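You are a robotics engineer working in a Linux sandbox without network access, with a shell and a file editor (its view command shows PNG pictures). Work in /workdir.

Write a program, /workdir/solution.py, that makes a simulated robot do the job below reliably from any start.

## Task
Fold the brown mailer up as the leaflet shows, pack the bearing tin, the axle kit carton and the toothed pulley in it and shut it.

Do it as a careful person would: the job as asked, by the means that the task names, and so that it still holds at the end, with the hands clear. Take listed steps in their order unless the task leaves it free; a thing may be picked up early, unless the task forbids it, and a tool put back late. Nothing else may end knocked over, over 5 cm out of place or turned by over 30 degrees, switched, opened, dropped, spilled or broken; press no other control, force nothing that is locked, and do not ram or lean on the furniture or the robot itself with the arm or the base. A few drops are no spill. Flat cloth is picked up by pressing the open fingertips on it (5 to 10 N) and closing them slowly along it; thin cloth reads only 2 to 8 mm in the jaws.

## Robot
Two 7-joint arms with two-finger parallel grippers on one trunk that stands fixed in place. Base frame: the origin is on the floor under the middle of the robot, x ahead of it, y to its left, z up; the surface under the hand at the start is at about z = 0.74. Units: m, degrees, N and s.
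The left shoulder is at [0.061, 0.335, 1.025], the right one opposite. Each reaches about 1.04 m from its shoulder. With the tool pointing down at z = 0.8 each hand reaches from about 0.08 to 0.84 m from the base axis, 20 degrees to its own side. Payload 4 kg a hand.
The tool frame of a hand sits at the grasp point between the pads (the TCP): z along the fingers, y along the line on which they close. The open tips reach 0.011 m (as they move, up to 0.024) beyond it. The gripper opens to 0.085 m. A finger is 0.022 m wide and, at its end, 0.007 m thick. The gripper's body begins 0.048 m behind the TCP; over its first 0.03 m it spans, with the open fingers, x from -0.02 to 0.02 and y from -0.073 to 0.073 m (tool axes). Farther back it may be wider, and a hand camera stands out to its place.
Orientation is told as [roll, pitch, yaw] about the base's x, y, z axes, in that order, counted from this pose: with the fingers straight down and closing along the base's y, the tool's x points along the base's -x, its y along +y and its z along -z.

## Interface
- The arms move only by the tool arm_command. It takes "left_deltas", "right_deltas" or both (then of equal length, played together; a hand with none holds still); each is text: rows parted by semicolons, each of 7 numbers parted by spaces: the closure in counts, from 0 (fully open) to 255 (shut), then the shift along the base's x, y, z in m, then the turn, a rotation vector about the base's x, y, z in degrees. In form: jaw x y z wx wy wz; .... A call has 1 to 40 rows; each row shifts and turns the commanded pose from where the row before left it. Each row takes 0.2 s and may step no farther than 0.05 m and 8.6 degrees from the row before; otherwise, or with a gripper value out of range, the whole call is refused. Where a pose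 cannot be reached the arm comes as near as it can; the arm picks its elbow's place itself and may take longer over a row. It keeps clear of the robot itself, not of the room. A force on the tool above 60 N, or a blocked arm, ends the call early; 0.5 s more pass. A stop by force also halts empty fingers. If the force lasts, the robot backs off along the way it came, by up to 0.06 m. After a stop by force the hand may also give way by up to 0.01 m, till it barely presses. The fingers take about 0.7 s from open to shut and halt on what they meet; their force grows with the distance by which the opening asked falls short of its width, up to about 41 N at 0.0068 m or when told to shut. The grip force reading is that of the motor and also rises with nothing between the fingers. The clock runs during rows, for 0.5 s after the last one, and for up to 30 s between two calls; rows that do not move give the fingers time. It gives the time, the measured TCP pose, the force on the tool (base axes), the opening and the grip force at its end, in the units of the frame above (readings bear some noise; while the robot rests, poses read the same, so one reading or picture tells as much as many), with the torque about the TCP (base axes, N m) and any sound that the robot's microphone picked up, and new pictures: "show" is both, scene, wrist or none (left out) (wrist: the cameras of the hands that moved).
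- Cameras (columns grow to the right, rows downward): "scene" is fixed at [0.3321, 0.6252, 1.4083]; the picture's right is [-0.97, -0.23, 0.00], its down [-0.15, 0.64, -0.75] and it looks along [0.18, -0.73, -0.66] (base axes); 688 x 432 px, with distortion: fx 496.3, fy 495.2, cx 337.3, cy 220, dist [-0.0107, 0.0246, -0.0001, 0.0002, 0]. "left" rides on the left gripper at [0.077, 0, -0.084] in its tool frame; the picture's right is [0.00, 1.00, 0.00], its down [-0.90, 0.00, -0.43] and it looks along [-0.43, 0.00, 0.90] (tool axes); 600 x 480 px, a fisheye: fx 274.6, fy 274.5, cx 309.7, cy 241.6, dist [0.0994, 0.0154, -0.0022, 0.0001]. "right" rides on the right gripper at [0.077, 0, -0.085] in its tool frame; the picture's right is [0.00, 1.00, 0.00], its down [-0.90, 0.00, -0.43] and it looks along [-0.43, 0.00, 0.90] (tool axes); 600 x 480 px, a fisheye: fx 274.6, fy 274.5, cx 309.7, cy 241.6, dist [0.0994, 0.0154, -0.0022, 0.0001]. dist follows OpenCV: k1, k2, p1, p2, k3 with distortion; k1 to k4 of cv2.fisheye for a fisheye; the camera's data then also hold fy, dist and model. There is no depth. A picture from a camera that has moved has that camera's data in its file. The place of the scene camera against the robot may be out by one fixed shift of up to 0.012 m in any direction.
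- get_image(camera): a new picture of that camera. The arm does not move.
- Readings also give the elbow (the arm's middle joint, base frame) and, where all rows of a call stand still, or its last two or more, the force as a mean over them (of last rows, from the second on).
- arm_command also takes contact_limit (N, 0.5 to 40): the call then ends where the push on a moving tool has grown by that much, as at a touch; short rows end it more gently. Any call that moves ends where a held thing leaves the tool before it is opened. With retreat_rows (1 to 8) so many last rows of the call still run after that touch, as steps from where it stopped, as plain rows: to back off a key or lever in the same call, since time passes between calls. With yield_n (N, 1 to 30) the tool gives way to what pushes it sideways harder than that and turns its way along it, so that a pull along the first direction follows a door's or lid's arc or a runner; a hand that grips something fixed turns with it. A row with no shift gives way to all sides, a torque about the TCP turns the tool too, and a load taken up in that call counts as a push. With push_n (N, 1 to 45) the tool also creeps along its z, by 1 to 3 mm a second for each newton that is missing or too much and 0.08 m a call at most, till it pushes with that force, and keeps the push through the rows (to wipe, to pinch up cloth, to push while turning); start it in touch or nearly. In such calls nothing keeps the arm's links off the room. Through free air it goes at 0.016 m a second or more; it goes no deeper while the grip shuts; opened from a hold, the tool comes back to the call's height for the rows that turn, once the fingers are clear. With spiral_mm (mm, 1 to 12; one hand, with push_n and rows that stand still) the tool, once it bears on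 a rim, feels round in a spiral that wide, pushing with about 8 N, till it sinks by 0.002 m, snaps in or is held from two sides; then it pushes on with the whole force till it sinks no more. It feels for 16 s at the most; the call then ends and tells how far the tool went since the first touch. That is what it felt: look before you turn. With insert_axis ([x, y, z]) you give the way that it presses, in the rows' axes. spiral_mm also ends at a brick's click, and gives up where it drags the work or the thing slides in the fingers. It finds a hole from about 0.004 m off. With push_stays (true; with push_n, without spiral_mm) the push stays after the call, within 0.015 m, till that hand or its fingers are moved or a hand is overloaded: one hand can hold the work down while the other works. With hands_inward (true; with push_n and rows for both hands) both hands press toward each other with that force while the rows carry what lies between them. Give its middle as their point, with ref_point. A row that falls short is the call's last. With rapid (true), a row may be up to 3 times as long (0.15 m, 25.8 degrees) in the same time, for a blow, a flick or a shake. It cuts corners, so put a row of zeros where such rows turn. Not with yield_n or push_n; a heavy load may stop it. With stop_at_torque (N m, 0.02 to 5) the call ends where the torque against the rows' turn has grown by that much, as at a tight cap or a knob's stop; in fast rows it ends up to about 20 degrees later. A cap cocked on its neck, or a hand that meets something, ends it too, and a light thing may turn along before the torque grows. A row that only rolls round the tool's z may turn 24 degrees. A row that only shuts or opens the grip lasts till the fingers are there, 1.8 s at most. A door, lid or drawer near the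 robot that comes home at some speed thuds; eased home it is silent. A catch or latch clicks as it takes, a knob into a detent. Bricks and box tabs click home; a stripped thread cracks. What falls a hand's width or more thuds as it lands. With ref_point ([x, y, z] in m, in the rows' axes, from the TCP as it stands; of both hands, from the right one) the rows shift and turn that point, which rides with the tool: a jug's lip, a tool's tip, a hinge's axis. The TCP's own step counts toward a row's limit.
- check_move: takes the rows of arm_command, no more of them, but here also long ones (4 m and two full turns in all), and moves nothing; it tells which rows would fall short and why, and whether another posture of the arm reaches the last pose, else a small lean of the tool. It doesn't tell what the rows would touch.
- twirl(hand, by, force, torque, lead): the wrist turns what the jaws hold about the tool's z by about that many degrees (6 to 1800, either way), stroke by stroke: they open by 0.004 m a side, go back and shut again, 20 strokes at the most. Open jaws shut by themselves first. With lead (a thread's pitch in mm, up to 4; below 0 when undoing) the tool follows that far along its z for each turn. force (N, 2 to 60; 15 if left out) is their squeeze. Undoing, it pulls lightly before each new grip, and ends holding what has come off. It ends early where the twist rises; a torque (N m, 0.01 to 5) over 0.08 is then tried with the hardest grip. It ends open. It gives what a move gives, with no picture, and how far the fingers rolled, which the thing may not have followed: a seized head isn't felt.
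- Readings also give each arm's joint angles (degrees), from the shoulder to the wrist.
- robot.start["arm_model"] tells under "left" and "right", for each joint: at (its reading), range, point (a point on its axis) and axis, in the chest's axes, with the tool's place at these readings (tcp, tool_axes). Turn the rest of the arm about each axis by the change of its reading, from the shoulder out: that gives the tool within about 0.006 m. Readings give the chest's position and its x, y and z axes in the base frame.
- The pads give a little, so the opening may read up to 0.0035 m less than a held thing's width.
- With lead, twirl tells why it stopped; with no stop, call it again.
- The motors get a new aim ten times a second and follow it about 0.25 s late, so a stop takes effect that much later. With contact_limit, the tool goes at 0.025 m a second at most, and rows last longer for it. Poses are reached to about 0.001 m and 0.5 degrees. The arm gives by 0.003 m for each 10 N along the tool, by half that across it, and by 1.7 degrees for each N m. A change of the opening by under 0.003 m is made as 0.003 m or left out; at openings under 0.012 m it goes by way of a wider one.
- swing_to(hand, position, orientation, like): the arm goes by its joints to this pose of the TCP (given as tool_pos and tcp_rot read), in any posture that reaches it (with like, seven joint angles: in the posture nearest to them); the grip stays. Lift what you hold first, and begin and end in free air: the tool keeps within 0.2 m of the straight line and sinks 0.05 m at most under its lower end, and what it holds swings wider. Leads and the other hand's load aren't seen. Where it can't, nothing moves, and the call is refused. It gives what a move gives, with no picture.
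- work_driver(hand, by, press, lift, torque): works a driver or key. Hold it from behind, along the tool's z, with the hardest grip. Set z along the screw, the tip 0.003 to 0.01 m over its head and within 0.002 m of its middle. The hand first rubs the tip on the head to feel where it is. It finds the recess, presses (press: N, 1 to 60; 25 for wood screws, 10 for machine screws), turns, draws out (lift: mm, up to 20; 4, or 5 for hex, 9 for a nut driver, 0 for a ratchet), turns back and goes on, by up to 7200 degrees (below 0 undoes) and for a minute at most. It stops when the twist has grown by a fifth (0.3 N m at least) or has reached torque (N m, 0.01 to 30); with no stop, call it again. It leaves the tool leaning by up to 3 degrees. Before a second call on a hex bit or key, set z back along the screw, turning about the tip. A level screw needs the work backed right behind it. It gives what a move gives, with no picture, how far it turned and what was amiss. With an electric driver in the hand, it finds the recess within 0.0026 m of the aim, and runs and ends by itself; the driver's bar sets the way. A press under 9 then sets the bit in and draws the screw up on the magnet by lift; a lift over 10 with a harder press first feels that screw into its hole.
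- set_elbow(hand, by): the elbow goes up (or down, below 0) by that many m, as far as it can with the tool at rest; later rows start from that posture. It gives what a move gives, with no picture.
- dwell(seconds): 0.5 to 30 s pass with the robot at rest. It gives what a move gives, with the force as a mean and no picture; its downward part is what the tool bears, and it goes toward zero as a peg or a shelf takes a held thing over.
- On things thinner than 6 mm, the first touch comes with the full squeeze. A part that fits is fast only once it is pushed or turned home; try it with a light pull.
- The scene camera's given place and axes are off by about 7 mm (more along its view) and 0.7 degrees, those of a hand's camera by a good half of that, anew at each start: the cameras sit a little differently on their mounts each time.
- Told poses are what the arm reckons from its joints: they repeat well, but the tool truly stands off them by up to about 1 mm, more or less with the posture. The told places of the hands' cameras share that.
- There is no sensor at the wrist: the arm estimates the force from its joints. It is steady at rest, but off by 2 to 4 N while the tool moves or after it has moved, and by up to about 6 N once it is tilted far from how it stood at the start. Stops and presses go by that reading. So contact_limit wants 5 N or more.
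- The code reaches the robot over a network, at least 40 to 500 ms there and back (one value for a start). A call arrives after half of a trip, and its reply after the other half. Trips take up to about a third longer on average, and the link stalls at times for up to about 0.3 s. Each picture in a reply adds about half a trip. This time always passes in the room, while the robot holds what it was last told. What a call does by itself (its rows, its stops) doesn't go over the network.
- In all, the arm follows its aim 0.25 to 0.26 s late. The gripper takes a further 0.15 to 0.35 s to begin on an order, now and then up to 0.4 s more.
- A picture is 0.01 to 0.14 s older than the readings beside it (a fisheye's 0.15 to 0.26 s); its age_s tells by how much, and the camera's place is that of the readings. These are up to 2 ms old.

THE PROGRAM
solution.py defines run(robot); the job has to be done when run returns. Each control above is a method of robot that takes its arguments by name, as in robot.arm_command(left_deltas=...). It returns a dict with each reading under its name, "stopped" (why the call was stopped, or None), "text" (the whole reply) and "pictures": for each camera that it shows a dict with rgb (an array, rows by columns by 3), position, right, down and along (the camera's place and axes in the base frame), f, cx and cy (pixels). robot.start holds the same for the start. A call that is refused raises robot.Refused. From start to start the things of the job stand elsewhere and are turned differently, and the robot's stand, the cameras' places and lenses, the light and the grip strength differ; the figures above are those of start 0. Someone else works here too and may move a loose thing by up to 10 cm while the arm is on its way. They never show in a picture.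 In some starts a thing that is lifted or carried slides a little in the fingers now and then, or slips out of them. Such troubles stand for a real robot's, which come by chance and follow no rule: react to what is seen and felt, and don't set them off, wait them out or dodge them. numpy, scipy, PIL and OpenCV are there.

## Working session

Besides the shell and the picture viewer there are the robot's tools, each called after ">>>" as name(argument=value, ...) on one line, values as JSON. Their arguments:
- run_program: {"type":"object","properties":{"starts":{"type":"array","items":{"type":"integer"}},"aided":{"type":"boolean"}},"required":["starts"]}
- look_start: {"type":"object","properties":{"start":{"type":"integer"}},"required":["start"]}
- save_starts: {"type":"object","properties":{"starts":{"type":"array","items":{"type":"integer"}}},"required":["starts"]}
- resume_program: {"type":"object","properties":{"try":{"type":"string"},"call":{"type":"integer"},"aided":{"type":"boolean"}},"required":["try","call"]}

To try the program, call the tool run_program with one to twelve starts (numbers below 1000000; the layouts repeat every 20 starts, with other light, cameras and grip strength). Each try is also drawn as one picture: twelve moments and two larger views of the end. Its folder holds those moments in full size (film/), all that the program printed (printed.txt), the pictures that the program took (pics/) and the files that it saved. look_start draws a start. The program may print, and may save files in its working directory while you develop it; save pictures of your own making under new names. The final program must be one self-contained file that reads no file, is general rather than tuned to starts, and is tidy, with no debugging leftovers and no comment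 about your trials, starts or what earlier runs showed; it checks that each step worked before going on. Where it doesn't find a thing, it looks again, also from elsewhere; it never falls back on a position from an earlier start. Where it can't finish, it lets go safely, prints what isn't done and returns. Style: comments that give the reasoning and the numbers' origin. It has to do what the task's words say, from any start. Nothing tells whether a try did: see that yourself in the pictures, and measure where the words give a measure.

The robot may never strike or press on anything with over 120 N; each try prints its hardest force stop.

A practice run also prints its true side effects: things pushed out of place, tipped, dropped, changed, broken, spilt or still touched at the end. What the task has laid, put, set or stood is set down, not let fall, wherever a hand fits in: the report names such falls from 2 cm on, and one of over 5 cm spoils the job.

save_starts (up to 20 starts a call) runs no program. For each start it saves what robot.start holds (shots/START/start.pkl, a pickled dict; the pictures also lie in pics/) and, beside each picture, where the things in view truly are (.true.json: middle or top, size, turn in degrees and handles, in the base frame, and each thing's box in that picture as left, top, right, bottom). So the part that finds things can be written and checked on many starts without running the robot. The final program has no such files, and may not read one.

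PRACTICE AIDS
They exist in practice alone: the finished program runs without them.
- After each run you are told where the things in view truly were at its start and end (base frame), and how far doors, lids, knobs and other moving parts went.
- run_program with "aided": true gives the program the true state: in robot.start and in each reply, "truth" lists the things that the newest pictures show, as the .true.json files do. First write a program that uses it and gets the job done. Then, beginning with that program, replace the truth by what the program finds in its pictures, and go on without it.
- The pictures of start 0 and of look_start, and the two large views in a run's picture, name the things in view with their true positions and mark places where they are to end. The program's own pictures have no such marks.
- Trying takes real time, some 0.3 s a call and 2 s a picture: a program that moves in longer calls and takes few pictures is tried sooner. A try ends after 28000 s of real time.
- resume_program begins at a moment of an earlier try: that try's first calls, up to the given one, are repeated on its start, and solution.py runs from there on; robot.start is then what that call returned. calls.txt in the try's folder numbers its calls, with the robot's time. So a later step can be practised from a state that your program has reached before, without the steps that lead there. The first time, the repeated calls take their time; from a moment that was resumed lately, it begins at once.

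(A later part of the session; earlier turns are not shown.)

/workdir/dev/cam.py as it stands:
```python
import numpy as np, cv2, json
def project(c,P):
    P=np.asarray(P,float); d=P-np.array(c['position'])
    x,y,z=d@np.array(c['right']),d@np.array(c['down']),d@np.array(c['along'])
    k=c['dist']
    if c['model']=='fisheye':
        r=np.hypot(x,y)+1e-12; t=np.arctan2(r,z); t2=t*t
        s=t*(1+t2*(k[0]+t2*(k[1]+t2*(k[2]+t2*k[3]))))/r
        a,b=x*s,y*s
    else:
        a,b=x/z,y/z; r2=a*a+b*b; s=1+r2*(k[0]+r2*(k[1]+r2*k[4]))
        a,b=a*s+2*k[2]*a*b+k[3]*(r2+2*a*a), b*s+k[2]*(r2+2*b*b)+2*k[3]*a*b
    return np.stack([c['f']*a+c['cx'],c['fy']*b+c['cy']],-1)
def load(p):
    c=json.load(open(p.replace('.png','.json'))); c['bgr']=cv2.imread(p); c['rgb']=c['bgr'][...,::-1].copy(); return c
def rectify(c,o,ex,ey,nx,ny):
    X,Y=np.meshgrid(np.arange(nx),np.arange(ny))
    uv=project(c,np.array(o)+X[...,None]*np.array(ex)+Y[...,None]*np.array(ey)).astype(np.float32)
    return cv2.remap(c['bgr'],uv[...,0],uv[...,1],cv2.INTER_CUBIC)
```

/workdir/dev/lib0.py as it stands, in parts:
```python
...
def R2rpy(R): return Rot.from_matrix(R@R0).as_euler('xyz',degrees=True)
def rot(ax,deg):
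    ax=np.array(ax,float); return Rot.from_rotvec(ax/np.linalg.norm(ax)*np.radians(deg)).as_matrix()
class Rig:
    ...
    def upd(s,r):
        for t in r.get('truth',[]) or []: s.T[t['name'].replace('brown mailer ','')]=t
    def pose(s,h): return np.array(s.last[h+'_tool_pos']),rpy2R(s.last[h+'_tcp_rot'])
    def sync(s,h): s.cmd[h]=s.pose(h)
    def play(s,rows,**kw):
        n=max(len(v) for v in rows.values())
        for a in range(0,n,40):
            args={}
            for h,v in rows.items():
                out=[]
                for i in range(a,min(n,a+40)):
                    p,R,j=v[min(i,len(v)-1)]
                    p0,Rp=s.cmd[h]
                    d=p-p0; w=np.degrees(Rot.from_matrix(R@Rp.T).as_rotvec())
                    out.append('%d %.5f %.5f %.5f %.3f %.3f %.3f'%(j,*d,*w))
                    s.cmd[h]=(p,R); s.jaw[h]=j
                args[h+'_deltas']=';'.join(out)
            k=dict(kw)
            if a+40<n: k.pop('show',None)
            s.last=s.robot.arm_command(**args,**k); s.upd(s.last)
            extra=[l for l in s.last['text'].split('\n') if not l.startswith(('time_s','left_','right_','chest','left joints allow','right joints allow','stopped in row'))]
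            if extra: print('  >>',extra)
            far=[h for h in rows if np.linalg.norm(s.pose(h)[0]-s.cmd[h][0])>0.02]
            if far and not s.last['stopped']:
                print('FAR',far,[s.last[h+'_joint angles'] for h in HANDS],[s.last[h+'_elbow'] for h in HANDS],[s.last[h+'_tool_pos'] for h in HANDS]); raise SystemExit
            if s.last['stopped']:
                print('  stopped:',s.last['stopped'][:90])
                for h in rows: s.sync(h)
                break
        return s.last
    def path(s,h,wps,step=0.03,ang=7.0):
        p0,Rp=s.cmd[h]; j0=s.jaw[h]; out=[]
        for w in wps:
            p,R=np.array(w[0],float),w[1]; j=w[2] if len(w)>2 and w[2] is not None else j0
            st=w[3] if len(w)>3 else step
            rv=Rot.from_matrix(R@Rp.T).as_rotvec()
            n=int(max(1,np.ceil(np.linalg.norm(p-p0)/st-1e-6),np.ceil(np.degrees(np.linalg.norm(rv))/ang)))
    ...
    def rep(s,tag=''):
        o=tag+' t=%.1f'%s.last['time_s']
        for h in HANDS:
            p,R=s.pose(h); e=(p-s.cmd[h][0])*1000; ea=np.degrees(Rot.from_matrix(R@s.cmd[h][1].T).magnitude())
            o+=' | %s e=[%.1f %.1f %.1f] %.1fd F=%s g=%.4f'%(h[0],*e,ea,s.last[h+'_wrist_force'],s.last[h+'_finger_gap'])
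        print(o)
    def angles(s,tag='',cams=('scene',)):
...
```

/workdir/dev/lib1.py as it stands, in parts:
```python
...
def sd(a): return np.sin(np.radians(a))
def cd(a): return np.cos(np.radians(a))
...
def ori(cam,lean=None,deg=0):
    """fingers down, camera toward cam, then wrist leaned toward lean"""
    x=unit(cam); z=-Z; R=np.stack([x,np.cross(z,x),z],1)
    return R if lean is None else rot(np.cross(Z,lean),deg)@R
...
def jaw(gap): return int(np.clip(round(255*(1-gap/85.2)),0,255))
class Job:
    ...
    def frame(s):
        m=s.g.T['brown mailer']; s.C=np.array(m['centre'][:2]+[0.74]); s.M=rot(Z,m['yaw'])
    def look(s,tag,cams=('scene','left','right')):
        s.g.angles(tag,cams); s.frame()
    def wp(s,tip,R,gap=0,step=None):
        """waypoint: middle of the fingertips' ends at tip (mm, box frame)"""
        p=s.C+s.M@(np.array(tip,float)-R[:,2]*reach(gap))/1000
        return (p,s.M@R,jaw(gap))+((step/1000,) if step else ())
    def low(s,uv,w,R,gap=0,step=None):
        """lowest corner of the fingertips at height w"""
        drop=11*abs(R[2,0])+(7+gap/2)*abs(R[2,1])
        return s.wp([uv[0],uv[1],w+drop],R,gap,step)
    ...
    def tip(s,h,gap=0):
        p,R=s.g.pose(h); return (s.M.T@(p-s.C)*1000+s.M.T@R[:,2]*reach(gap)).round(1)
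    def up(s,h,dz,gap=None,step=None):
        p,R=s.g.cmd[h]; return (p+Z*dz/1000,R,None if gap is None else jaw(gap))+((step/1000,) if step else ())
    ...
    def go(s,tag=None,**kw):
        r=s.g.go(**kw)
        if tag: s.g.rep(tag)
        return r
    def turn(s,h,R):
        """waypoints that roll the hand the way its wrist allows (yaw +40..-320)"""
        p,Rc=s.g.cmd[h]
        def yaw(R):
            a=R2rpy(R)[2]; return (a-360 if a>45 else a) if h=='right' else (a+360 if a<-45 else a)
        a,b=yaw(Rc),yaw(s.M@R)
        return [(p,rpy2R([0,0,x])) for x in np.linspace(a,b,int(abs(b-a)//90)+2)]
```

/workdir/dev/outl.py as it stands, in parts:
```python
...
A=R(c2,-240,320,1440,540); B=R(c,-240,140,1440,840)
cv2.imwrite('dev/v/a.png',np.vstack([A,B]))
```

>>> run_program(starts=[1], aided=true)

```text
start 1: the program ran to its end; ended at 45 s after 23 calls; force stops 0; side effects: spares mailer lid is still touched; picture: runs/010_start1/film.png
truly, at the start (base frame, m): brown mailer middle [0.428, 0.007, 0.741], turned -82.0 degrees; bearing tin middle [0.405, 0.327, 0.748], turned -68.0 degrees; brown mailer inside top [0.432, 0.007, 0.743], turned -82.0 degrees; axle kit carton middle [0.384, -0.326, 0.748], turned -92.0 degrees; toothed pulley middle [0.452, -0.284, 0.748], turned -103.0 degrees; brown mailer left back ear middle [0.502, 0.128, 0.741], turned to 0.0 degrees (shut 90.0, open 0.0); brown mailer left lid wing middle [0.593, 0.132, 0.741], turned to 0.0 degrees (shut 90.0, open 0.0); brown mailer back wall middle [0.518, 0.019, 0.741], turned to -0.0 degrees (shut 90.0, open 0.0); brown mailer left outer wall middle [0.411, 0.129, 0.741], turned to -0.0 degrees (shut 90.0, open 0.0); brown mailer lid middle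 [0.606, 0.031, 0.741], turned to -0.0 degrees (shut 90.0, open 0.0); brown mailer left wall top middle [0.406, 0.166, 0.741], turned to 0.0 degrees (shut 90.0, open 0.0); brown mailer right inner wall middle [0.454, -0.19, 0.741], turned to 0.0 degrees (shut 90.0, open 0.0); brown mailer left inner wall middle [0.401, 0.203, 0.741], turned to 0.0 degrees (shut 90.0, open 0.0); brown mailer right wall top middle [0.449, -0.153, 0.741], turned to 0.0 degrees (shut 90.0, open 0.0); brown mailer tuck flap middle [0.691, 0.042, 0.741], turned to -0.0 degrees (shut 90.0, open 0.0); brown mailer left front ear middle [0.324, 0.104, 0.741], turned to -0.0 degrees (shut 90.0, open 0.0)
truly, at the end (base frame, m): brown mailer middle [0.429, 0.007, 0.742], turned -82.0 degrees; bearing tin middle [0.405, 0.327, 0.748], turned -68.0 degrees; brown mailer inside top [0.432, 0.007, 0.743], turned -82.0 degrees; axle kit carton middle [0.384, -0.326, 0.748], turned -92.0 degrees; toothed pulley middle [0.452, -0.284, 0.748], turned -103.0 degrees; brown mailer lid middle [0.607, 0.032, 0.741], turned to 0.0 degrees (shut 90.0, open 0.0); brown mailer back wall middle [0.519, 0.019, 0.741], turned to -0.0 degrees (shut 90.0, open 0.0); brown mailer tuck flap middle [0.692, 0.043, 0.741], turned to 0.0 degrees (shut 90.0, open 0.0); brown mailer left lid wing middle [0.593, 0.133, 0.742], turned to 0.0 degrees (shut 90.0, open 0.0); brown mailer right lid wing middle [0.621, -0.07, 0.742], turned to 0.0 degrees (shut 90.0, open 0.0); brown mailer left back ear middle [0.502, 0.128, 0.742], turned to 0.0 degrees (shut 90.0, open 0.0); brown mailer right back ear middle [0.533, -0.09, 0.742], turned to 0.0 degrees (shut 90.0, open 0.0); mailer leaflet middle [0.883, 0.015, 0.873],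 turned -91.0 degrees; brown mailer left outer wall middle [0.411, 0.128, 0.742], turned to 0.0 degrees (shut 90.0, open 0.0); brown mailer right outer wall middle [0.446, -0.115, 0.742], turned to 0.0 degrees (shut 90.0, open 0.0); brown mailer left wall top middle [0.406, 0.166, 0.742], turned to -0.0 degrees (shut 90.0, open 0.0)
truly, parts that move: brown mailer left back ear turns from 90 (shut) to 0 (open) degrees: 0 at the start, 0 to 0 on the way, 0 at the end; brown mailer left lid wing turns from 90 (shut) to 0 (open) degrees: 0 at the start, 0 to 0 on the way, 0 at the end; brown mailer back wall turns from 90 (shut) to 0 (open) degrees: -0 at the start, -0 to -0 on the way, -0 at the end; brown mailer left outer wall turns from 90 (shut) to 0 (open) degrees: -0 at the start, -0 to -0 on the way, 0 at the end; brown mailer lid turns from 90 (shut) to 0 (open) degrees: -0 at the start, -0 to -0 on the way, 0 at the end; brown mailer left wall top turns from 90 (shut) to 0 (open) degrees: 0 at the start, 0 to 0 on the way, -0 at the end; brown mailer right inner wall turns from 90 (shut) to 0 (open) degrees: 0 at the start, 0 to 0 on the way, -0 at the end; brown mailer left inner wall turns from 90 (shut) to 0 (open) degrees: 0 at the start, 0 to 0 on the way, -0 at the end
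hold t=8.6 | l e=[0.8 -0.1 4.6] 0.3d F=[-2.7, 3.7, 5.2] g=0.0856 | r e=[-0.4 -0.1 -0.5] 0.1d F=[-1.3, 0.6, -0.4] g=0.0000
edge t=12.1 | l e=[1.1 -0.2 4.7] 0.4d F=[-2.2, 3.1, 4.2] g=0.0856 | r e=[-2.0 -0.6 0.0] 0.2d F=[-5.2, -0.1, 0.5] g=0.0000
[  25.4 -136.6    0. ]
arc30 t=14.3 | l e=[1.3 -0.3 4.6] 0.4d F=[-2.4, 3.3, 5.0] g=0.0856 | r e=[-0.1 -0.1 -0.2] 0.1d F=[-2.5, 1.2, -0.1] g=0.0000
  | M ([0.429, 0.007, 0.741], -82.0, 0)
arc60 t=16.5 | l e=[1.3 -0.3 4.6] 0.4d F=[-2.4, 3.2, 5.3] g=0.0856 | r e=[-0.1 0.2 -0.4] 0.4d F=[-2.2, 1.0, 1.4] g=0.0000
  | M ([0.429, 0.007, 0.741], -82.0, 0)
arc90 t=18.7 | l e=[1.3 -0.3 4.6] 0.4d F=[-2.4, 3.4, 5.1] g=0.0856 | r e=[-0.4 0.5 -0.5] 0.3d F=[-3.8, -2.1, -0.6] g=0.0000
  | M ([0.429, 0.007, 0.741], -82.0, 0)
arc115 t=20.7 | l e=[1.3 -0.3 4.6] 0.4d F=[-2.4, 3.1, 5.1] g=0.0856 | r e=[-0.7 0.0 -0.7] 0.3d F=[-1.7, 0.5, 0.1] g=0.0000
  | M ([0.429, 0.007, 0.741], -82.0, 0)
released  | M ([0.429, 0.007, 0.741], -82.0, 0)
hold t=39.6 | l e=[0.7 -0.3 4.6] 0.1d F=[-3.4, 2.0, 8.1] g=0.0856 | r e=[-0.5 0.2 -0.1] 0.1d F=[-1.3, 1.8, -0.1] g=0.0000
  >> ['right hand out of reach, approached as far as the arm can: row 19 (row 19: joint 4 at its end (1 is at the shoulder); short by 0.009 m and 0.0 degrees)']
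FAR ['right'] [[24.6, 53.2, -19.2, 86.4, 43.5, 38.6, 103.3], [27.4, 82.9, -30.5, 1.1, 29.5, 98.6, 69.9]] [[0.3669, 0.1949, 1.2788], [0.433, -0.1439, 1.0801]] [[0.5755, 0.027, 0.7561], [0.6918, 0.0067, 0.8084]]
```

```bash
cd /workdir
cat > dev/top.py <<'E'
import sys; sys.path.insert(0,'dev')
from cam import *
out=[]
for i in range(20):
    s=0.003
    ims=[rectify(load(f'shots/{i}/pics/000_{h}.png'),[1.0,0.6,0.74],[0,-s,0],[-s,0,0],400,290) for h in ('left','right')]
    im=np.hstack([ims[0][:,:200],ims[1][:,200:]])
    for x in (0.3,0.4,0.5,0.6,0.7,0.8): cv2.line(im,(0,int((1-x)/s)),(400,int((1-x)/s)),(0,200,0) if x!=0.5 else (0,0,255),1)
    cv2.putText(im,str(i),(5,20),0,0.7,(0,255,255),2); out.append(im)
cv2.imwrite('dev/v/a.png',np.vstack([np.hstack(out[k:k+5]) for k in range(0,20,5)]))
E
python3 dev/top.py
```

```text
(no output)
```

View /workdir/dev/v/a.png

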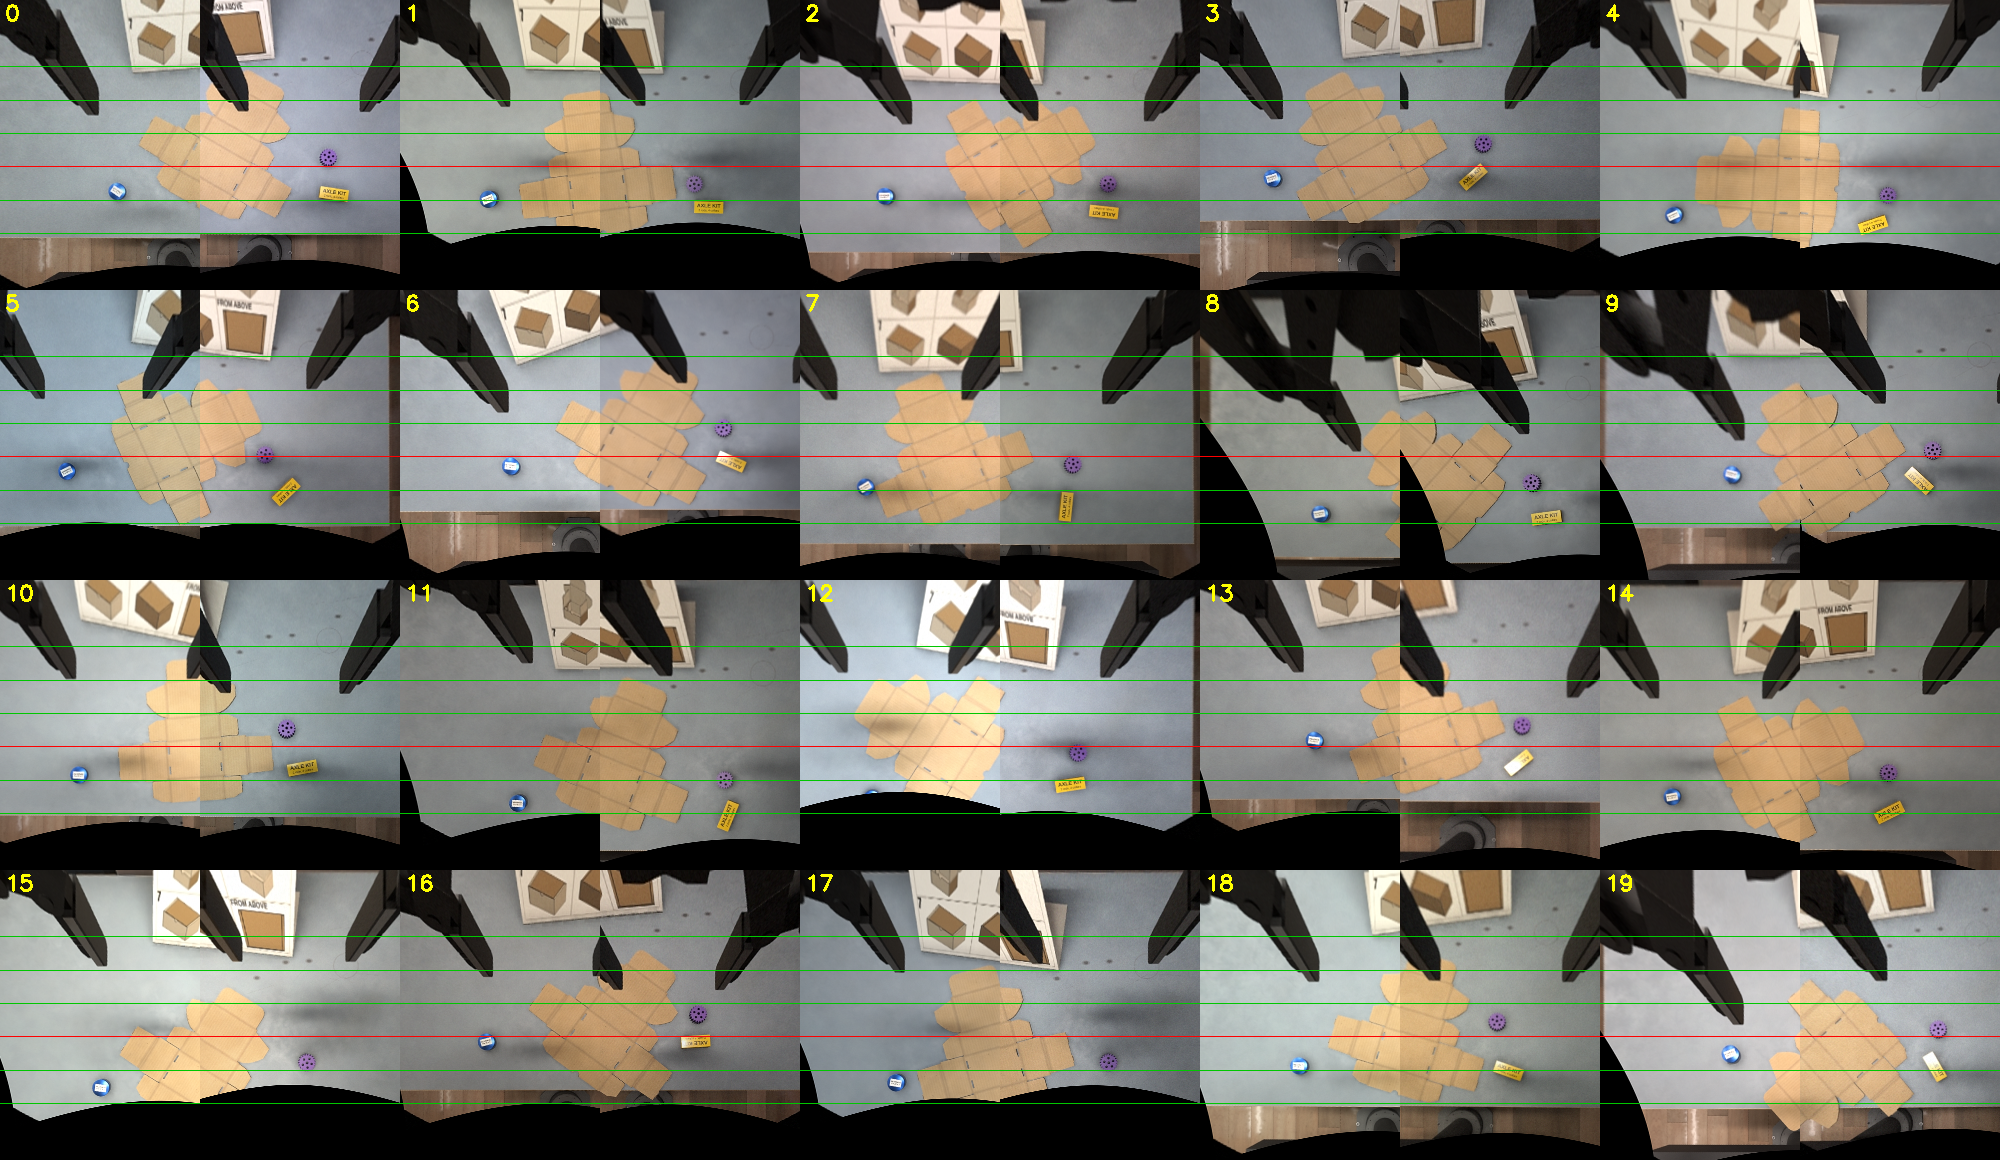

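```bash
cd /workdir
cat >> dev/lib1.py <<'E'
    def hold(s,h,uv,R,gap=85,force=20,high=100):
        s.go(**{h:[s.low(uv,high,R,gap),s.low(uv,20,R,gap),s.low(uv,6,R,gap,7)]})
        p,Rb=s.g.cmd[h]
        s.g.play({h:[(p,Rb,jaw(gap))]*5},push_n=force,push_stays=True); s.g.sync(h); s.g.rep('hold')
    def slide(s,h,uv,R,xy,yaw):
        g=s.g
        s.hold(h,uv,R,85,12)
        p,Rb=g.cmd[h]; M2=rot(Z,yaw); C2=np.array([xy[0],xy[1],0.74]); D=M2@s.M.T
        g.play({h:g.path(h,[(C2+D@(p-s.C),D@Rb)],0.012,4)},push_n=12); g.sync(h); g.rep('slid')
        s.go(**{h:[s.up(h,100)]})
        s.look('after slide',('scene',h))
    def lift(s,h,hinge,out,L,cam,angles,tilts=((0,),(0,)),press=4.5,dbg=True):
        """friction lift of a flap whose crease passes through hinge (u,v) and which points along out"""
        ext=11 if abs(cam@out)>0.5 else 7
        H=np.array([hinge[0],hinge[1],1.5])
        def arc(a):
            R=ori(cam,out,np.interp(a,*tilts))
            r=L-np.interp(a,[0,40,60,80,115],[press,press+1,press+3,13,15])
            d=out*cd(a)+Z*sd(a); n=out*sd(a)-Z*cd(a)
            side=R[:,0]*np.sign(cam@out) if ext==11 else R[:,1]*np.sign(R[:,1]@out)
            return s.wp(H+r*d+1.5*n+ext*side,R)
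        R=ori(cam,out,tilts[1][0]); e=(H+out*(L+ext+6))[:2]
        s.go(**{h:[s.low(e,100,R),s.low(e,15,R),s.low(e,4,R,0,6),s.low(e,0,R,0,2),arc(0)+(0.004,)]},tag='edge'); print(s.tip(h))
        for rng in angles:
            s.go(**{h:[arc(a) for a in rng]},tag='arc%d'%rng[-1])
            if dbg: s.g.angles('',('scene',h))
        return arc
E
cat > dev/e3.py <<'E'
def back(J):
    g=J.g
    RH=ori(-V,-V,20)
    J.go(right=[J.wp((150,250,200),ori(-U))],left=[J.wp((-50,100,200),ori(-V))],step=0.04)
    J.hold('left',(0,160),RH)
    arc=J.lift('right',(20,235.1),V,62.4,-U,[(2,5,8,12,16,20,25,30),(36,42,48,54,60),(66,72,78,84,90,96,102)])
    J.go(right=[arc(90),arc(75),J.wp((20,290,70),ori(-U)),J.wp((20,260,120),ori(-U))]); J.look('tuck released')
    J.go(left=[J.up('left',40)])
    J.hold('left',(0,-8),ori(-V,-V,30),high=40)
    R=ori(-U)
    J.go(right=[J.wp((10,243,90),R,55),J.wp((10,243,30),R,55),J.wp((10,236,30),R,55)])
    p=J.wp((10,235.1,28),R,3)[0]
    J.go(right=[(p,J.M@R,255)]*2,tag='grasp'); J.look('grasped')
    def pull(a): return J.wp(np.array([10,56.5,1.5+26.5])+177.6*(V*cd(a)+Z*sd(a)),R,0)
    for rng in [range(5,46,5),range(50,91,5),range(95,116,5)]:
        J.go(right=[pull(a) for a in rng],tag='pull%d'%rng[-1]); g.angles('',('scene','left','right'))
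    J.go(right=[pull(a) for a in (107,100,95,90)]); J.go(right=[J.up('right',0,40)]*2+[J.up('right',60,40)]); J.look('back released')
def front(J):
    g=J.g
    J.go(left=[J.back('left',120)],right=[J.wp((200,0,300),ori(-U)),J.wp((200,-100,200),ori(-V))])
    J.look('free')
def run(robot):
    J=Job(robot); J.frame()
    J.go(right=[J.wp((250,50,250),ori(-V))],step=0.04)
    J.slide('left',(0,40),ori(-V),(0.42,0.0),-100)
    back(J)
    front(J)
E
cat dev/lib0.py dev/lib1.py dev/e3.py > solution.py
```

```text
(no output)
```

>>> run_program(starts=[18], aided=true)

```text
start 18: the program ran to its end; ended at 54 s after 53 calls; force stops 0; side effects: none; picture: runs/011_start18/film.png
truly, at the start (base frame, m): brown mailer middle [0.45, -0.016, 0.741], turned -107.0 degrees; bearing tin middle [0.411, 0.3, 0.748], turned -92.0 degrees; brown mailer inside top [0.454, -0.017, 0.743], turned -107.0 degrees; axle kit carton middle [0.397, -0.324, 0.748], turned -109.0 degrees; toothed pulley middle [0.54, -0.289, 0.748], turned -73.0 degrees; brown mailer left outer wall middle [0.486, 0.102, 0.741], turned to -0.0 degrees (shut 90.0, open 0.0); brown mailer left front ear middle [0.396, 0.115, 0.741], turned to -0.0 degrees (shut 90.0, open 0.0); brown mailer left wall top middle [0.496, 0.138, 0.741], turned to 0.0 degrees (shut 90.0, open 0.0); brown mailer left inner wall middle [0.507, 0.174, 0.741], turned to 0.0 degrees (shut 90.0, open 0.0); brown mailer front wall middle [0.363, 0.01, 0.741], turned to 0.0 degrees (shut 90.0, open 0.0); brown mailer left back ear middle [0.568, 0.064, 0.741], turned to 0.0 degrees (shut 90.0, open 0.0); brown mailer right inner wall middle [0.393, -0.206, 0.741], turned to 0.0 degrees (shut 90.0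, open 0.0); brown mailer back wall middle [0.538, -0.042, 0.741], turned to -0.0 degrees (shut 90.0, open 0.0); brown mailer right wall top middle [0.404, -0.17, 0.741], turned to 0.0 degrees (shut 90.0, open 0.0); brown mailer right back ear middle [0.505, -0.147, 0.741], turned to 0.0 degrees (shut 90.0, open 0.0); brown mailer right outer wall middle [0.415, -0.134, 0.741], turned to -0.0 degrees (shut 90.0, open 0.0)
truly, at the end (base frame, m): brown mailer middle [0.436, -0.008, 0.742], turned -105.0 degrees; bearing tin middle [0.411, 0.3, 0.748], turned -92.0 degrees; brown mailer inside top [0.44, -0.009, 0.743], turned -105.0 degrees; axle kit carton middle [0.397, -0.324, 0.748], turned -109.0 degrees; toothed pulley middle [0.54, -0.289, 0.748], turned -73.0 degrees; brown mailer front wall middle [0.349, 0.016, 0.742], turned to 0.1 degrees (shut 90.0, open 0.0); brown mailer right front ear middle [0.321, -0.091, 0.742], turned to 0.0 degrees (shut 90.0, open 0.0); brown mailer left front ear middle [0.379, 0.122, 0.742], turned to 0.0 degrees (shut 90.0, open 0.0); brown mailer right outer wall middle [0.404, -0.127, 0.742], turned to 0.0 degrees (shut 90.0, open 0.0); brown mailer left outer wall middle [0.469, 0.111, 0.742], turned to 0.1 degrees (shut 90.0, open 0.0); brown mailer back wall middle [0.524, -0.032, 0.742], turned to 0.0 degrees (shut 90.0, open 0.0); brown mailer right wall top middle [0.394, -0.163, 0.742], turned to -0.0 degrees (shut 90.0, open 0.0); brown mailer left wall top middle [0.479, 0.147, 0.742], turned to -0.0 degrees (shut 90.0, open 0.0); brown mailer right back ear middle [0.494, -0.138, 0.742], turned to 0.1 degrees (shut 90.0, open 0.0); brown mailer left back ear middle [0.552, 0.075, 0.742], turned to 0.1 degrees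 (shut 90.0, open 0.0); brown mailer right inner wall middle [0.384, -0.199, 0.742], turned to -0.0 degrees (shut 90.0, open 0.0)
truly, parts that move: brown mailer left outer wall turns from 90 (shut) to 0 (open) degrees: -0 at the start, -0 to 0.1 on the way, 0.1 at the end; brown mailer left front ear turns from 90 (shut) to 0 (open) degrees: -0 at the start, -0 to -0 on the way, 0 at the end; brown mailer left wall top turns from 90 (shut) to 0 (open) degrees: 0 at the start, 0 to 0 on the way, -0 at the end; brown mailer left inner wall turns from 90 (shut) to 0 (open) degrees: 0 at the start, 0 to 0 on the way, -0 at the end; brown mailer front wall turns from 90 (shut) to 0 (open) degrees: 0 at the start, 0 to 0.1 on the way, 0.1 at the end; brown mailer left back ear turns from 90 (shut) to 0 (open) degrees: 0 at the start, 0 to 0.1 on the way, 0.1 at the end; brown mailer right inner wall turns from 90 (shut) to 0 (open) degrees: 0 at the start, 0 to 0 on the way, -0 at the end; brown mailer back wall turns from 90 (shut) to 0 (open) degrees: -0 at the start, -0.1 to -0 on the way, 0 at the end
hold t=6.0 | l e=[0.0 0.0 0.0] 0.0d F=[-2.9, 2.9, 12.3] g=0.0854 | r e=[-0.3 -0.0 0.5] 0.4d F=[-1.2, -1.7, 0.8] g=0.0000
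slid t=7.2 | l e=[0.0 0.0 0.0] 0.0d F=[3.1, -0.8, 12.2] g=0.0866 | r e=[-0.1 -0.1 0.4] 0.4d F=[-1.1, -1.7, 0.8] g=0.0000
after slide  | M ([0.432, -0.007, 0.742], -105.0, 0)
hold t=16.3 | l e=[0.0 0.0 0.0] 0.0d F=[-7.3, 2.7, 19.3] g=0.0862 | r e=[0.1 0.4 -0.2] 0.1d F=[-0.8, -1.6, 0.6] g=0.0000
edge t=20.1 | l e=[0.0 0.0 0.0] 0.0d F=[-6.9, 1.6, 19.2] g=0.0862 | r e=[5.7 -1.3 0.8] 0.9d F=[7.3, 0.1, 0.4] g=0.0000
[ 19.7 306.2   0.8]
arc30 t=22.3 | l e=[-0.2 -0.1 0.0] 0.2d F=[-7.2, 1.6, 19.2] g=0.0862 | r e=[5.2 -2.0 0.8] 0.9d F=[5.6, -2.1, 2.3] g=0.0000
 TF=28 | M ([0.435, -0.007, 0.742], -105.0, 0)
arc60 t=24.2 | l e=[-0.2 -0.1 0.0] 0.2d F=[-6.9, 1.6, 18.9] g=0.0862 | r e=[5.6 -2.3 4.1] 1.0d F=[6.9, -1.1, 6.5] g=0.0000
 TF=57 | M ([0.435, -0.007, 0.742], -105.0, 0)
arc102 t=26.5 | l e=[-0.1 -0.1 0.0] 0.1d F=[-6.4, 1.4, 18.3] g=0.0862 | r e=[4.2 -1.7 8.9] 0.9d F=[0.5, -1.4, 12.8] g=0.0000
 TF=96 | M ([0.435, -0.007, 0.742], -105.0, 0)
tuck released TF=48 | M ([0.435, -0.007, 0.742], -105.0, 0)
  stopped: stopped in row 2 (left hand): the held thing left the tool; the commanded pose is now the 
hold t=34.1 | l e=[0.0 0.0 0.0] 0.0d F=[-6.9, 3.3, 16.0] g=0.0862 | r e=[0.8 -0.4 -0.9] 0.1d F=[-0.6, -0.8, 2.2] g=0.0000
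grasp t=37.2 | l e=[0.1 -0.3 0.0] 0.1d F=[-7.1, 3.5, 18.0] g=0.0862 | r e=[1.2 -0.6 -1.1] 0.2d F=[-1.2, -1.9, 0.5] g=0.0000
grasped TF=36 | M ([0.436, -0.008, 0.741], -105.0, 0)
pull45 t=40.0 | l e=[0.2 -0.3 0.0] 0.1d F=[-6.3, 3.3, 17.1] g=0.0862 | r e=[0.8 -0.5 -1.2] 0.4d F=[1.0, 0.2, 1.3] g=0.0000
 TF=36 | M ([0.436, -0.008, 0.741], -105.0, 0)
pull90 t=42.9 | l e=[0.3 -0.4 0.0] 0.1d F=[-7.1, 3.7, 17.8] g=0.0862 | r e=[1.1 -0.3 -0.2] 0.5d F=[1.2, -0.4, 1.0] g=0.0000
  | M ([0.436, -0.008, 0.741], -105.0, 0)
pull115 t=44.9 | l e=[0.3 -0.5 0.0] 0.2d F=[-6.9, 3.8, 17.5] g=0.0862 | r e=[1.1 -0.4 -0.8] 0.3d F=[-1.3, -1.5, 1.7] g=0.0000
  | M ([0.436, -0.008, 0.741], -105.0, 0)
back released  | M ([0.437, -0.008, 0.741], -105.0, 0)
free  | M ([0.436, -0.008, 0.742], -105.0, 0)
```

```bash
cd /workdir; python3 - <<'E'
s=open('dev/lib0.py').read()
s=s.replace("""                for h in rows: s.sync(h)
                break""","""                for h in rows: s.sync(h)
                if 'left the tool' in s.last['stopped']:
                    import re
                    k0=a+int(re.search(r'row (\\d+)',s.last['stopped']).group(1))-1
                    rest={}
                    for h,v in rows.items():
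                        v=v[min(k0,len(v)-1):]; rest[h]=s.path(h,[v[0]])+v[1:]
                    return s.play(rest,**kw)
                break""")
open('dev/lib0.py','w').write(s)
s=open('dev/lib1.py').read()
s=s.replace("[press,press+1,press+3,13,15]","[press,press,press,press+1,press+4]")
s=s.replace("def arc(a):\n            R=ori(cam,out,np.interp(a,*tilts))\n            r=L-","def arc(a,dr=0):\n            R=ori(cam,out,np.interp(a,*tilts))\n            r=dr+L-")
open('dev/lib1.py','w').write(s)
s=open('dev/e3.py').read()
s=s.replace("(66,72,78,84,90,96,102)","(66,72,78,84,90,96,102,108)").replace("J.go(right=[arc(90),arc(75),J.wp((20,290,70),ori(-U)),J.wp((20,260,120),ori(-U))])","J.go(right=[arc(108,25),J.wp((20,250,120),ori(-U))])")
s=s.replace("""    J.slide('left',(0,40),ori(-V),(0.42,0.0),-100)
""","""    g=J.g
    for F,d,a,st in [(6,(0,0.04),0,0.008),(12,(0,-0.04),0,0.008),(25,(0,0.04),0,0.008),(12,(0,-0.024),0,0.003),(6,(0,0),20,0.008),(12,(0,0),-20,0.008),(25,(0,0),7,0.008),(12,(-0.035,0),0,0.008)]:
        J.hold('left',(0,40),ori(-V),85,F,high=15)
        p,R=g.cmd['left']; c0=J.C.copy(); y0=g.T['brown mailer']['yaw']
        g.play({'left':g.path('left',[(p+[d[0],d[1],0],rot(Z,a)@R)],st,3)},push_n=F); g.rep('')
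        p1,R1=g.pose('left')
        g.sync('left'); J.go(left=[J.up('left',12)])
        r=robot.get_image(camera='left'); g.upd(r); J.frame()
        print('F',F,d,a,'tool',(p1-p)*1000,R2rpy(R1)[2]-R2rpy(R)[2],'blank',(J.C-c0)*1000,g.T['brown mailer']['yaw']-y0)
    J.go(left=[J.up('left',100)])
""")
open('dev/e3.py','w').write(s)
E
cat dev/lib0.py dev/lib1.py dev/e3.py > solution.py
```

```text
(no output)
```

>>> run_program(starts=[18], aided=true)

```text
start 18: the program ran to its end; ended at 100 s after 92 calls; force stops 0; side effects: none; picture: runs/012_start18/film.png
truly, at the start (base frame, m): brown mailer middle [0.45, -0.016, 0.741], turned -107.0 degrees; bearing tin middle [0.411, 0.3, 0.748], turned -92.0 degrees; brown mailer inside top [0.454, -0.017, 0.743], turned -107.0 degrees; axle kit carton middle [0.397, -0.324, 0.748], turned -109.0 degrees; toothed pulley middle [0.54, -0.289, 0.748], turned -73.0 degrees; brown mailer left outer wall middle [0.486, 0.102, 0.741], turned to -0.0 degrees (shut 90.0, open 0.0); brown mailer left front ear middle [0.396, 0.115, 0.741], turned to -0.0 degrees (shut 90.0, open 0.0); brown mailer left wall top middle [0.496, 0.138, 0.741], turned to 0.0 degrees (shut 90.0, open 0.0); brown mailer left inner wall middle [0.507, 0.174, 0.741], turned to 0.0 degrees (shut 90.0, open 0.0); brown mailer front wall middle [0.363, 0.01, 0.741], turned to 0.0 degrees (shut 90.0, open 0.0); brown mailer left back ear middle [0.568, 0.064, 0.741], turned to 0.0 degrees (shut 90.0, open 0.0); brown mailer right inner wall middle [0.393, -0.206, 0.741], turned to 0.0 degrees (shut 90.0, open 0.0); brown mailer back wall middle [0.538, -0.042, 0.741], turned to -0.0 degrees (shut 90.0, open 0.0);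 brown mailer right wall top middle [0.404, -0.17, 0.741], turned to 0.0 degrees (shut 90.0, open 0.0); brown mailer right back ear middle [0.505, -0.147, 0.741], turned to 0.0 degrees (shut 90.0, open 0.0); brown mailer right outer wall middle [0.415, -0.134, 0.741], turned to -0.0 degrees (shut 90.0, open 0.0)
truly, at the end (base frame, m): brown mailer middle [0.423, -0.017, 0.742], turned -105.0 degrees; bearing tin middle [0.411, 0.3, 0.748], turned -92.0 degrees; brown mailer inside top [0.427, -0.018, 0.743], turned -105.0 degrees; axle kit carton middle [0.397, -0.324, 0.748], turned -109.0 degrees; toothed pulley middle [0.54, -0.289, 0.748], turned -73.0 degrees; brown mailer front wall middle [0.336, 0.006, 0.742], turned to 0.2 degrees (shut 90.0, open 0.0); brown mailer left front ear middle [0.366, 0.112, 0.742], turned to 0.3 degrees (shut 90.0, open 0.0); brown mailer right front ear middle [0.308, -0.1, 0.742], turned to 0.4 degrees (shut 90.0, open 0.0); brown mailer left outer wall middle [0.456, 0.101, 0.742], turned to 0.0 degrees (shut 90.0, open 0.0); brown mailer right outer wall middle [0.391, -0.136, 0.742], turned to 0.0 degrees (shut 90.0, open 0.0); brown mailer back wall middle [0.511, -0.041, 0.742], turned to 0.0 degrees (shut 90.0, open 0.0); brown mailer left wall top middle [0.466, 0.138, 0.742], turned to -0.0 degrees (shut 90.0, open 0.0); brown mailer right wall top middle [0.381, -0.173, 0.742], turned to 0.0 degrees (shut 90.0, open 0.0); brown mailer left back ear middle [0.539, 0.065, 0.742], turned to 0.4 degrees (shut 90.0, open 0.0); brown mailer right back ear middle [0.481, -0.147, 0.742], turned to 0.4 degrees (shut 90.0, open 0.0); brown mailer left inner wall middle [0.475, 0.174, 0.742], turned to -0.0 degrees (shut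 90.0, open 0.0)
truly, parts that move: brown mailer left outer wall turns from 90 (shut) to 0 (open) degrees: -0 at the start, -0 to 0.2 on the way, 0 at the end; brown mailer left front ear turns from 90 (shut) to 0 (open) degrees: -0 at the start, -0 to 0.3 on the way, 0.3 at the end; brown mailer left wall top turns from 90 (shut) to 0 (open) degrees: 0 at the start, -0.2 to 0 on the way, -0 at the end; brown mailer left inner wall turns from 90 (shut) to 0 (open) degrees: 0 at the start, 0 to 0 on the way, -0 at the end; brown mailer front wall turns from 90 (shut) to 0 (open) degrees: 0 at the start, 0 to 0.2 on the way, 0.2 at the end; brown mailer left back ear turns from 90 (shut) to 0 (open) degrees: 0 at the start, 0 to 0.4 on the way, 0.4 at the end; brown mailer right inner wall turns from 90 (shut) to 0 (open) degrees: 0 at the start, 0 to 0 on the way, 0 at the end; brown mailer back wall turns from 90 (shut) to 0 (open) degrees: -0 at the start, -0 to 0.1 on the way, 0 at the end
 0.3d F=[-0.5, -0.1, 0.2] g=0.0000
 t=44.4 | l e=[4.4 -0.5 -0.6] 0.7d F=[1.1, 2.7, 23.0] g=0.0870 | r e=[0.4 -0.0 0.4] 0.3d F=[-0.3, -0.2, 0.2] g=0.0000
  stopped: stopped in row 1 (left hand): the held thing left the tool; the commanded pose is now the 
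F 25 (0, 0) 7 tool [ 4.4 -0.5 -0.6] 6.4999999999999964 blank [-1. -1.  0.] 0.0
hold t=49.7 | l e=[0.0 0.0 0.0] 0.0d F=[-3.0, 2.3, 12.1] g=0.0854 | r e=[0.4 -0.0 0.4] 0.3d F=[-0.9, 0.1, 0.4] g=0.0000
 t=51.3 | l e=[3.8 -1.0 -0.8] 0.4d F=[3.7, 0.0, 11.3] g=0.0870 | r e=[0.6 -0.0 0.3] 0.3d F=[-0.7, 0.0, 0.4] g=0.0000
  stopped: stopped in row 1 (left hand): the held thing left the tool; the commanded pose is now the 
F 12 (-0.035, 0) 0 tool [-31.2  -1.   -0.8] 0.10000000000000675 blank [-27.   1.   0.] 1.0
hold t=62.0 | l e=[0.0 0.0 0.0] 0.0d F=[-6.7, 3.5, 18.3] g=0.0854 | r e=[-0.3 -0.0 -0.4] 0.4d F=[-0.5, -0.2, 1.8] g=0.0000
edge t=65.8 | l e=[-0.1 -0.1 -0.1] 0.1d F=[-6.8, 3.5, 18.4] g=0.0854 | r e=[5.6 -2.1 1.4] 0.9d F=[8.0, -1.3, 2.4] g=0.0000
[ 20.4 306.3   1.4]
arc30 t=68.0 | l e=[-0.2 -0.2 -0.1] 0.2d F=[-6.8, 3.3, 18.3] g=0.0854 | r e=[4.7 -2.4 0.6] 0.8d F=[7.4, -1.6, 0.6] g=0.0000
 TF=29 | M ([0.424, -0.018, 0.742], -105.0, 0)
arc60 t=69.9 | l e=[-0.1 -0.2 -0.1] 0.1d F=[-6.6, 3.1, 18.1] g=0.0854 | r e=[3.8 -2.1 2.3] 0.7d F=[4.8, -2.5, 3.9] g=0.0000
 TF=58 | M ([0.424, -0.018, 0.742], -105.0, 0)
arc108 t=72.4 | l e=[-0.2 -0.2 -0.1] 0.4d F=[-7.5, 4.1, 18.1] g=0.0854 | r e=[3.1 -1.3 4.3] 0.4d F=[3.9, -1.3, 6.7] g=0.0000
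 TF=105 | M ([0.424, -0.018, 0.742], -105.0, 0)
tuck released TF=52 | M ([0.424, -0.018, 0.742], -105.0, 0)
hold t=79.4 | l e=[0.0 0.0 0.0] 0.0d F=[-3.2, 2.1, 17.7] g=0.0854 | r e=[0.4 0.2 -0.5] 0.4d F=[-0.9, 0.4, 1.2] g=0.0000
grasp t=82.5 | l e=[0.0 0.0 0.0] 0.0d F=[-3.4, 2.2, 20.0] g=0.0854 | r e=[0.4 0.0 -0.9] 0.4d F=[0.0, -1.2, 1.7] g=0.0000
grasped TF=40 | M ([0.424, -0.018, 0.741], -105.0, 0)
pull45 t=85.3 | l e=[0.1 0.0 0.0] 0.0d F=[-3.4, 2.3, 19.4] g=0.0854 | r e=[0.0 -0.4 0.2] 0.4d F=[1.1, 0.3, 0.8] g=0.0000
 TF=40 | M ([0.424, -0.018, 0.741], -105.0, 0)
pull90 t=88.2 | l e=[0.1 -0.1 0.0] 0.0d F=[-3.4, 2.2, 20.0] g=0.0854 | r e=[0.0 -0.0 -0.5] 0.4d F=[0.4, 0.4, 0.0] g=0.0000
  | M ([0.424, -0.018, 0.741], -105.0, 0)
pull115 t=90.3 | l e=[0.1 -0.1 0.0] 0.0d F=[-3.3, 2.1, 20.2] g=0.0854 | r e=[0.6 -0.7 -0.7] 0.4d F=[1.7, 0.9, 0.9] g=0.0000
  | M ([0.424, -0.018, 0.741], -105.0, 0)
back released  | M ([0.424, -0.018, 0.741], -105.0, 0)
free  | M ([0.423, -0.017, 0.742], -105.0, 0)
```

```bash
cd /workdir; grep "^F " runs/012_start18/printed.txt
```

```text
F 6 (0, 0.04) 0 tool [ 0.4 38.4  0.1] 0.10000000000000497 blank [ 0. 15.  0.] 0.0
F 12 (0, -0.04) 0 tool [  2.  -38.1  -0.6] 0.29999999999999716 blank [  3. -20.   0.] 0.0
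F 25 (0, 0.04) 0 tool [ 3.3 28.9 -0.7] 0.09999999999999787 blank [ 0. 19.  0.] 0.0
F 12 (0, -0.024) 0 tool [  2.2 -22.3  -0.2] 0.09999999999999432 blank [  0. -14.   0.] 0.0
F 6 (0, 0) 20 tool [ 1.2  0.1 -0.3] 19.800000000000004 blank [-4. -1.  0.] 2.0
F 12 (0, 0) -20 tool [ 2.8 -3.  -0.4] -19.300000000000008 blank [0. 1. 0.] -1.0
F 25 (0, 0) 7 tool [ 4.4 -0.5 -0.6] 6.4999999999999964 blank [-1. -1.  0.] 0.0
F 12 (-0.035, 0) 0 tool [-31.2  -1.   -0.8] 0.10000000000000675 blank [-27.   1.   0.] 1.0
```

View /workdir/runs/012_start18/film.png

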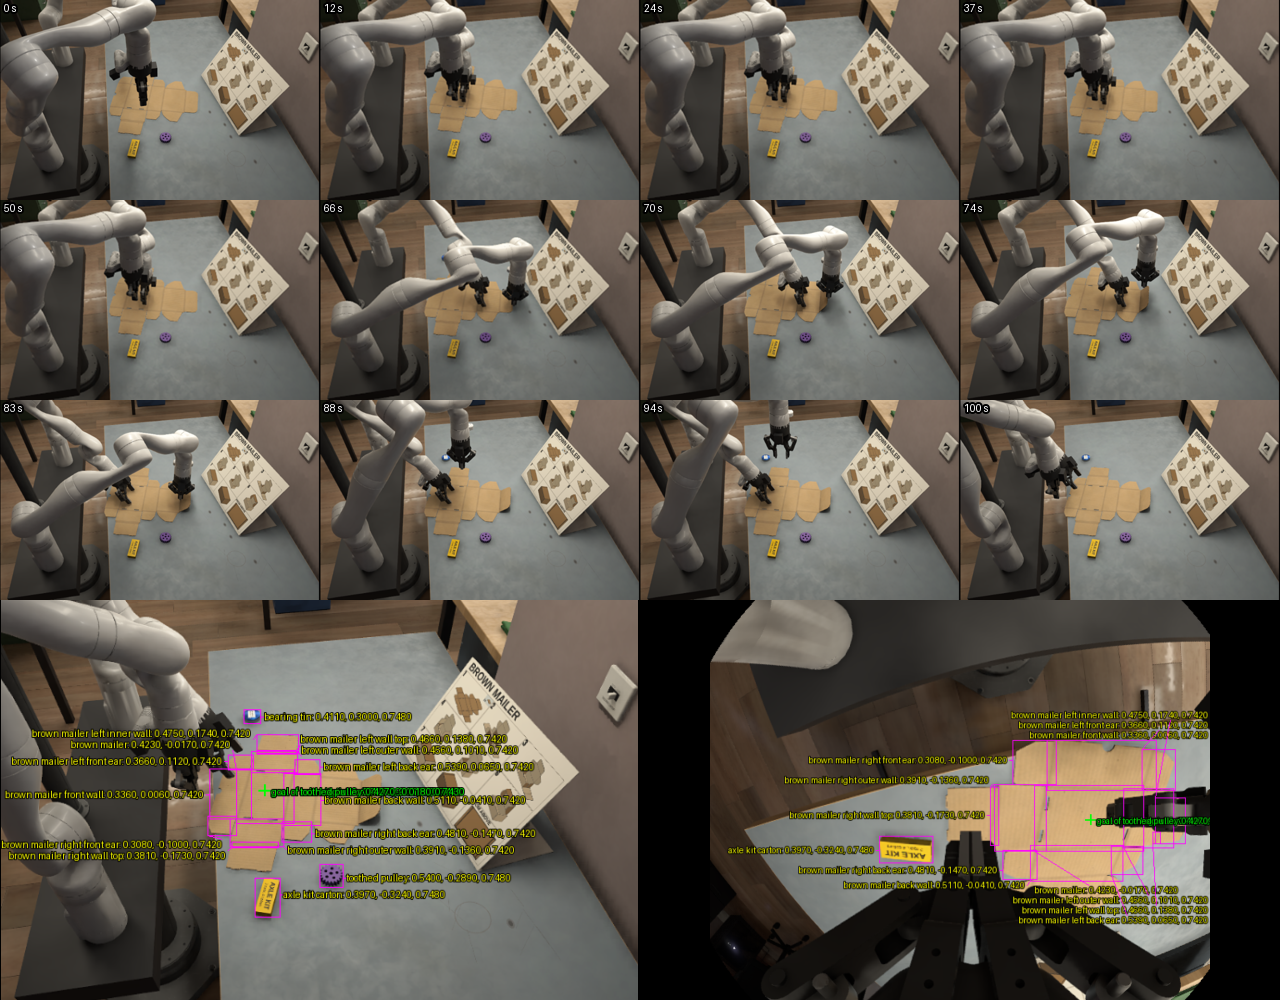

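```bash
cd /workdir
cat > dev/e4.py <<'E'
def run(robot):
    J=Job(robot); J.frame(); g=J.g
    RH=ori(V,V,15)
    J.go(left=J.turn('left',RH),right=[J.wp((120,-160,150),ori(-V))],step=0.04)
    J.hold('left',(0,5),RH)
    arc=J.lift('right',(25,-56.5),-V,69,-V,[(2,5,8,12,16,20,25,30,36,42,48,54,60,66,72,78,84,90)],tilts=((30,70),(0,20)))
    J.go(right=[arc(90,25)]); J.look('released 90')
    J.go(left=[J.up('left',150),J.wp((-200,50,200),ori(V))],right=[J.up('right',50)])
    def gr(a,gap,r=35):
        return J.wp(np.array([30,-56.5,1.5])+r*(-V*cd(a)+Z*sd(a)),ori(U,-V,90-a),gap)
    J.go(right=J.turn('right',ori(U)))
    for top,wait in [(90,0),(90,10),(90,0),(120,0),(120,0),(120,20),(145,0),(145,10)]:
        a=g.T['front wall']['now']
        J.go(right=[gr(a,40,100),gr(a,40)])
        J.go(right=[gr(a,0)]*2)
        J.go(right=[gr(x,0) for x in np.arange(a,top,6)]+[gr(top,0)])
        if wait: robot.dwell(seconds=wait)
        print('F',g.last['right_wrist_force'],g.last['right_ft_torque'],g.last['right_finger_gap'])
        g.angles('at %d wait %d'%(top,wait),('scene','left'))
        b=0.55*(top-10)+10
        J.go(right=[gr(x,0) for x in np.arange(top,b,-6)]+[gr(b,0)])
        J.go(right=[gr(b,70)]*2+[gr(b,70,100)])
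        J.look('  -> rest',('scene','left'))
E
cat dev/lib0.py dev/lib1.py dev/e4.py > solution.py
```

```text
(no output)
```

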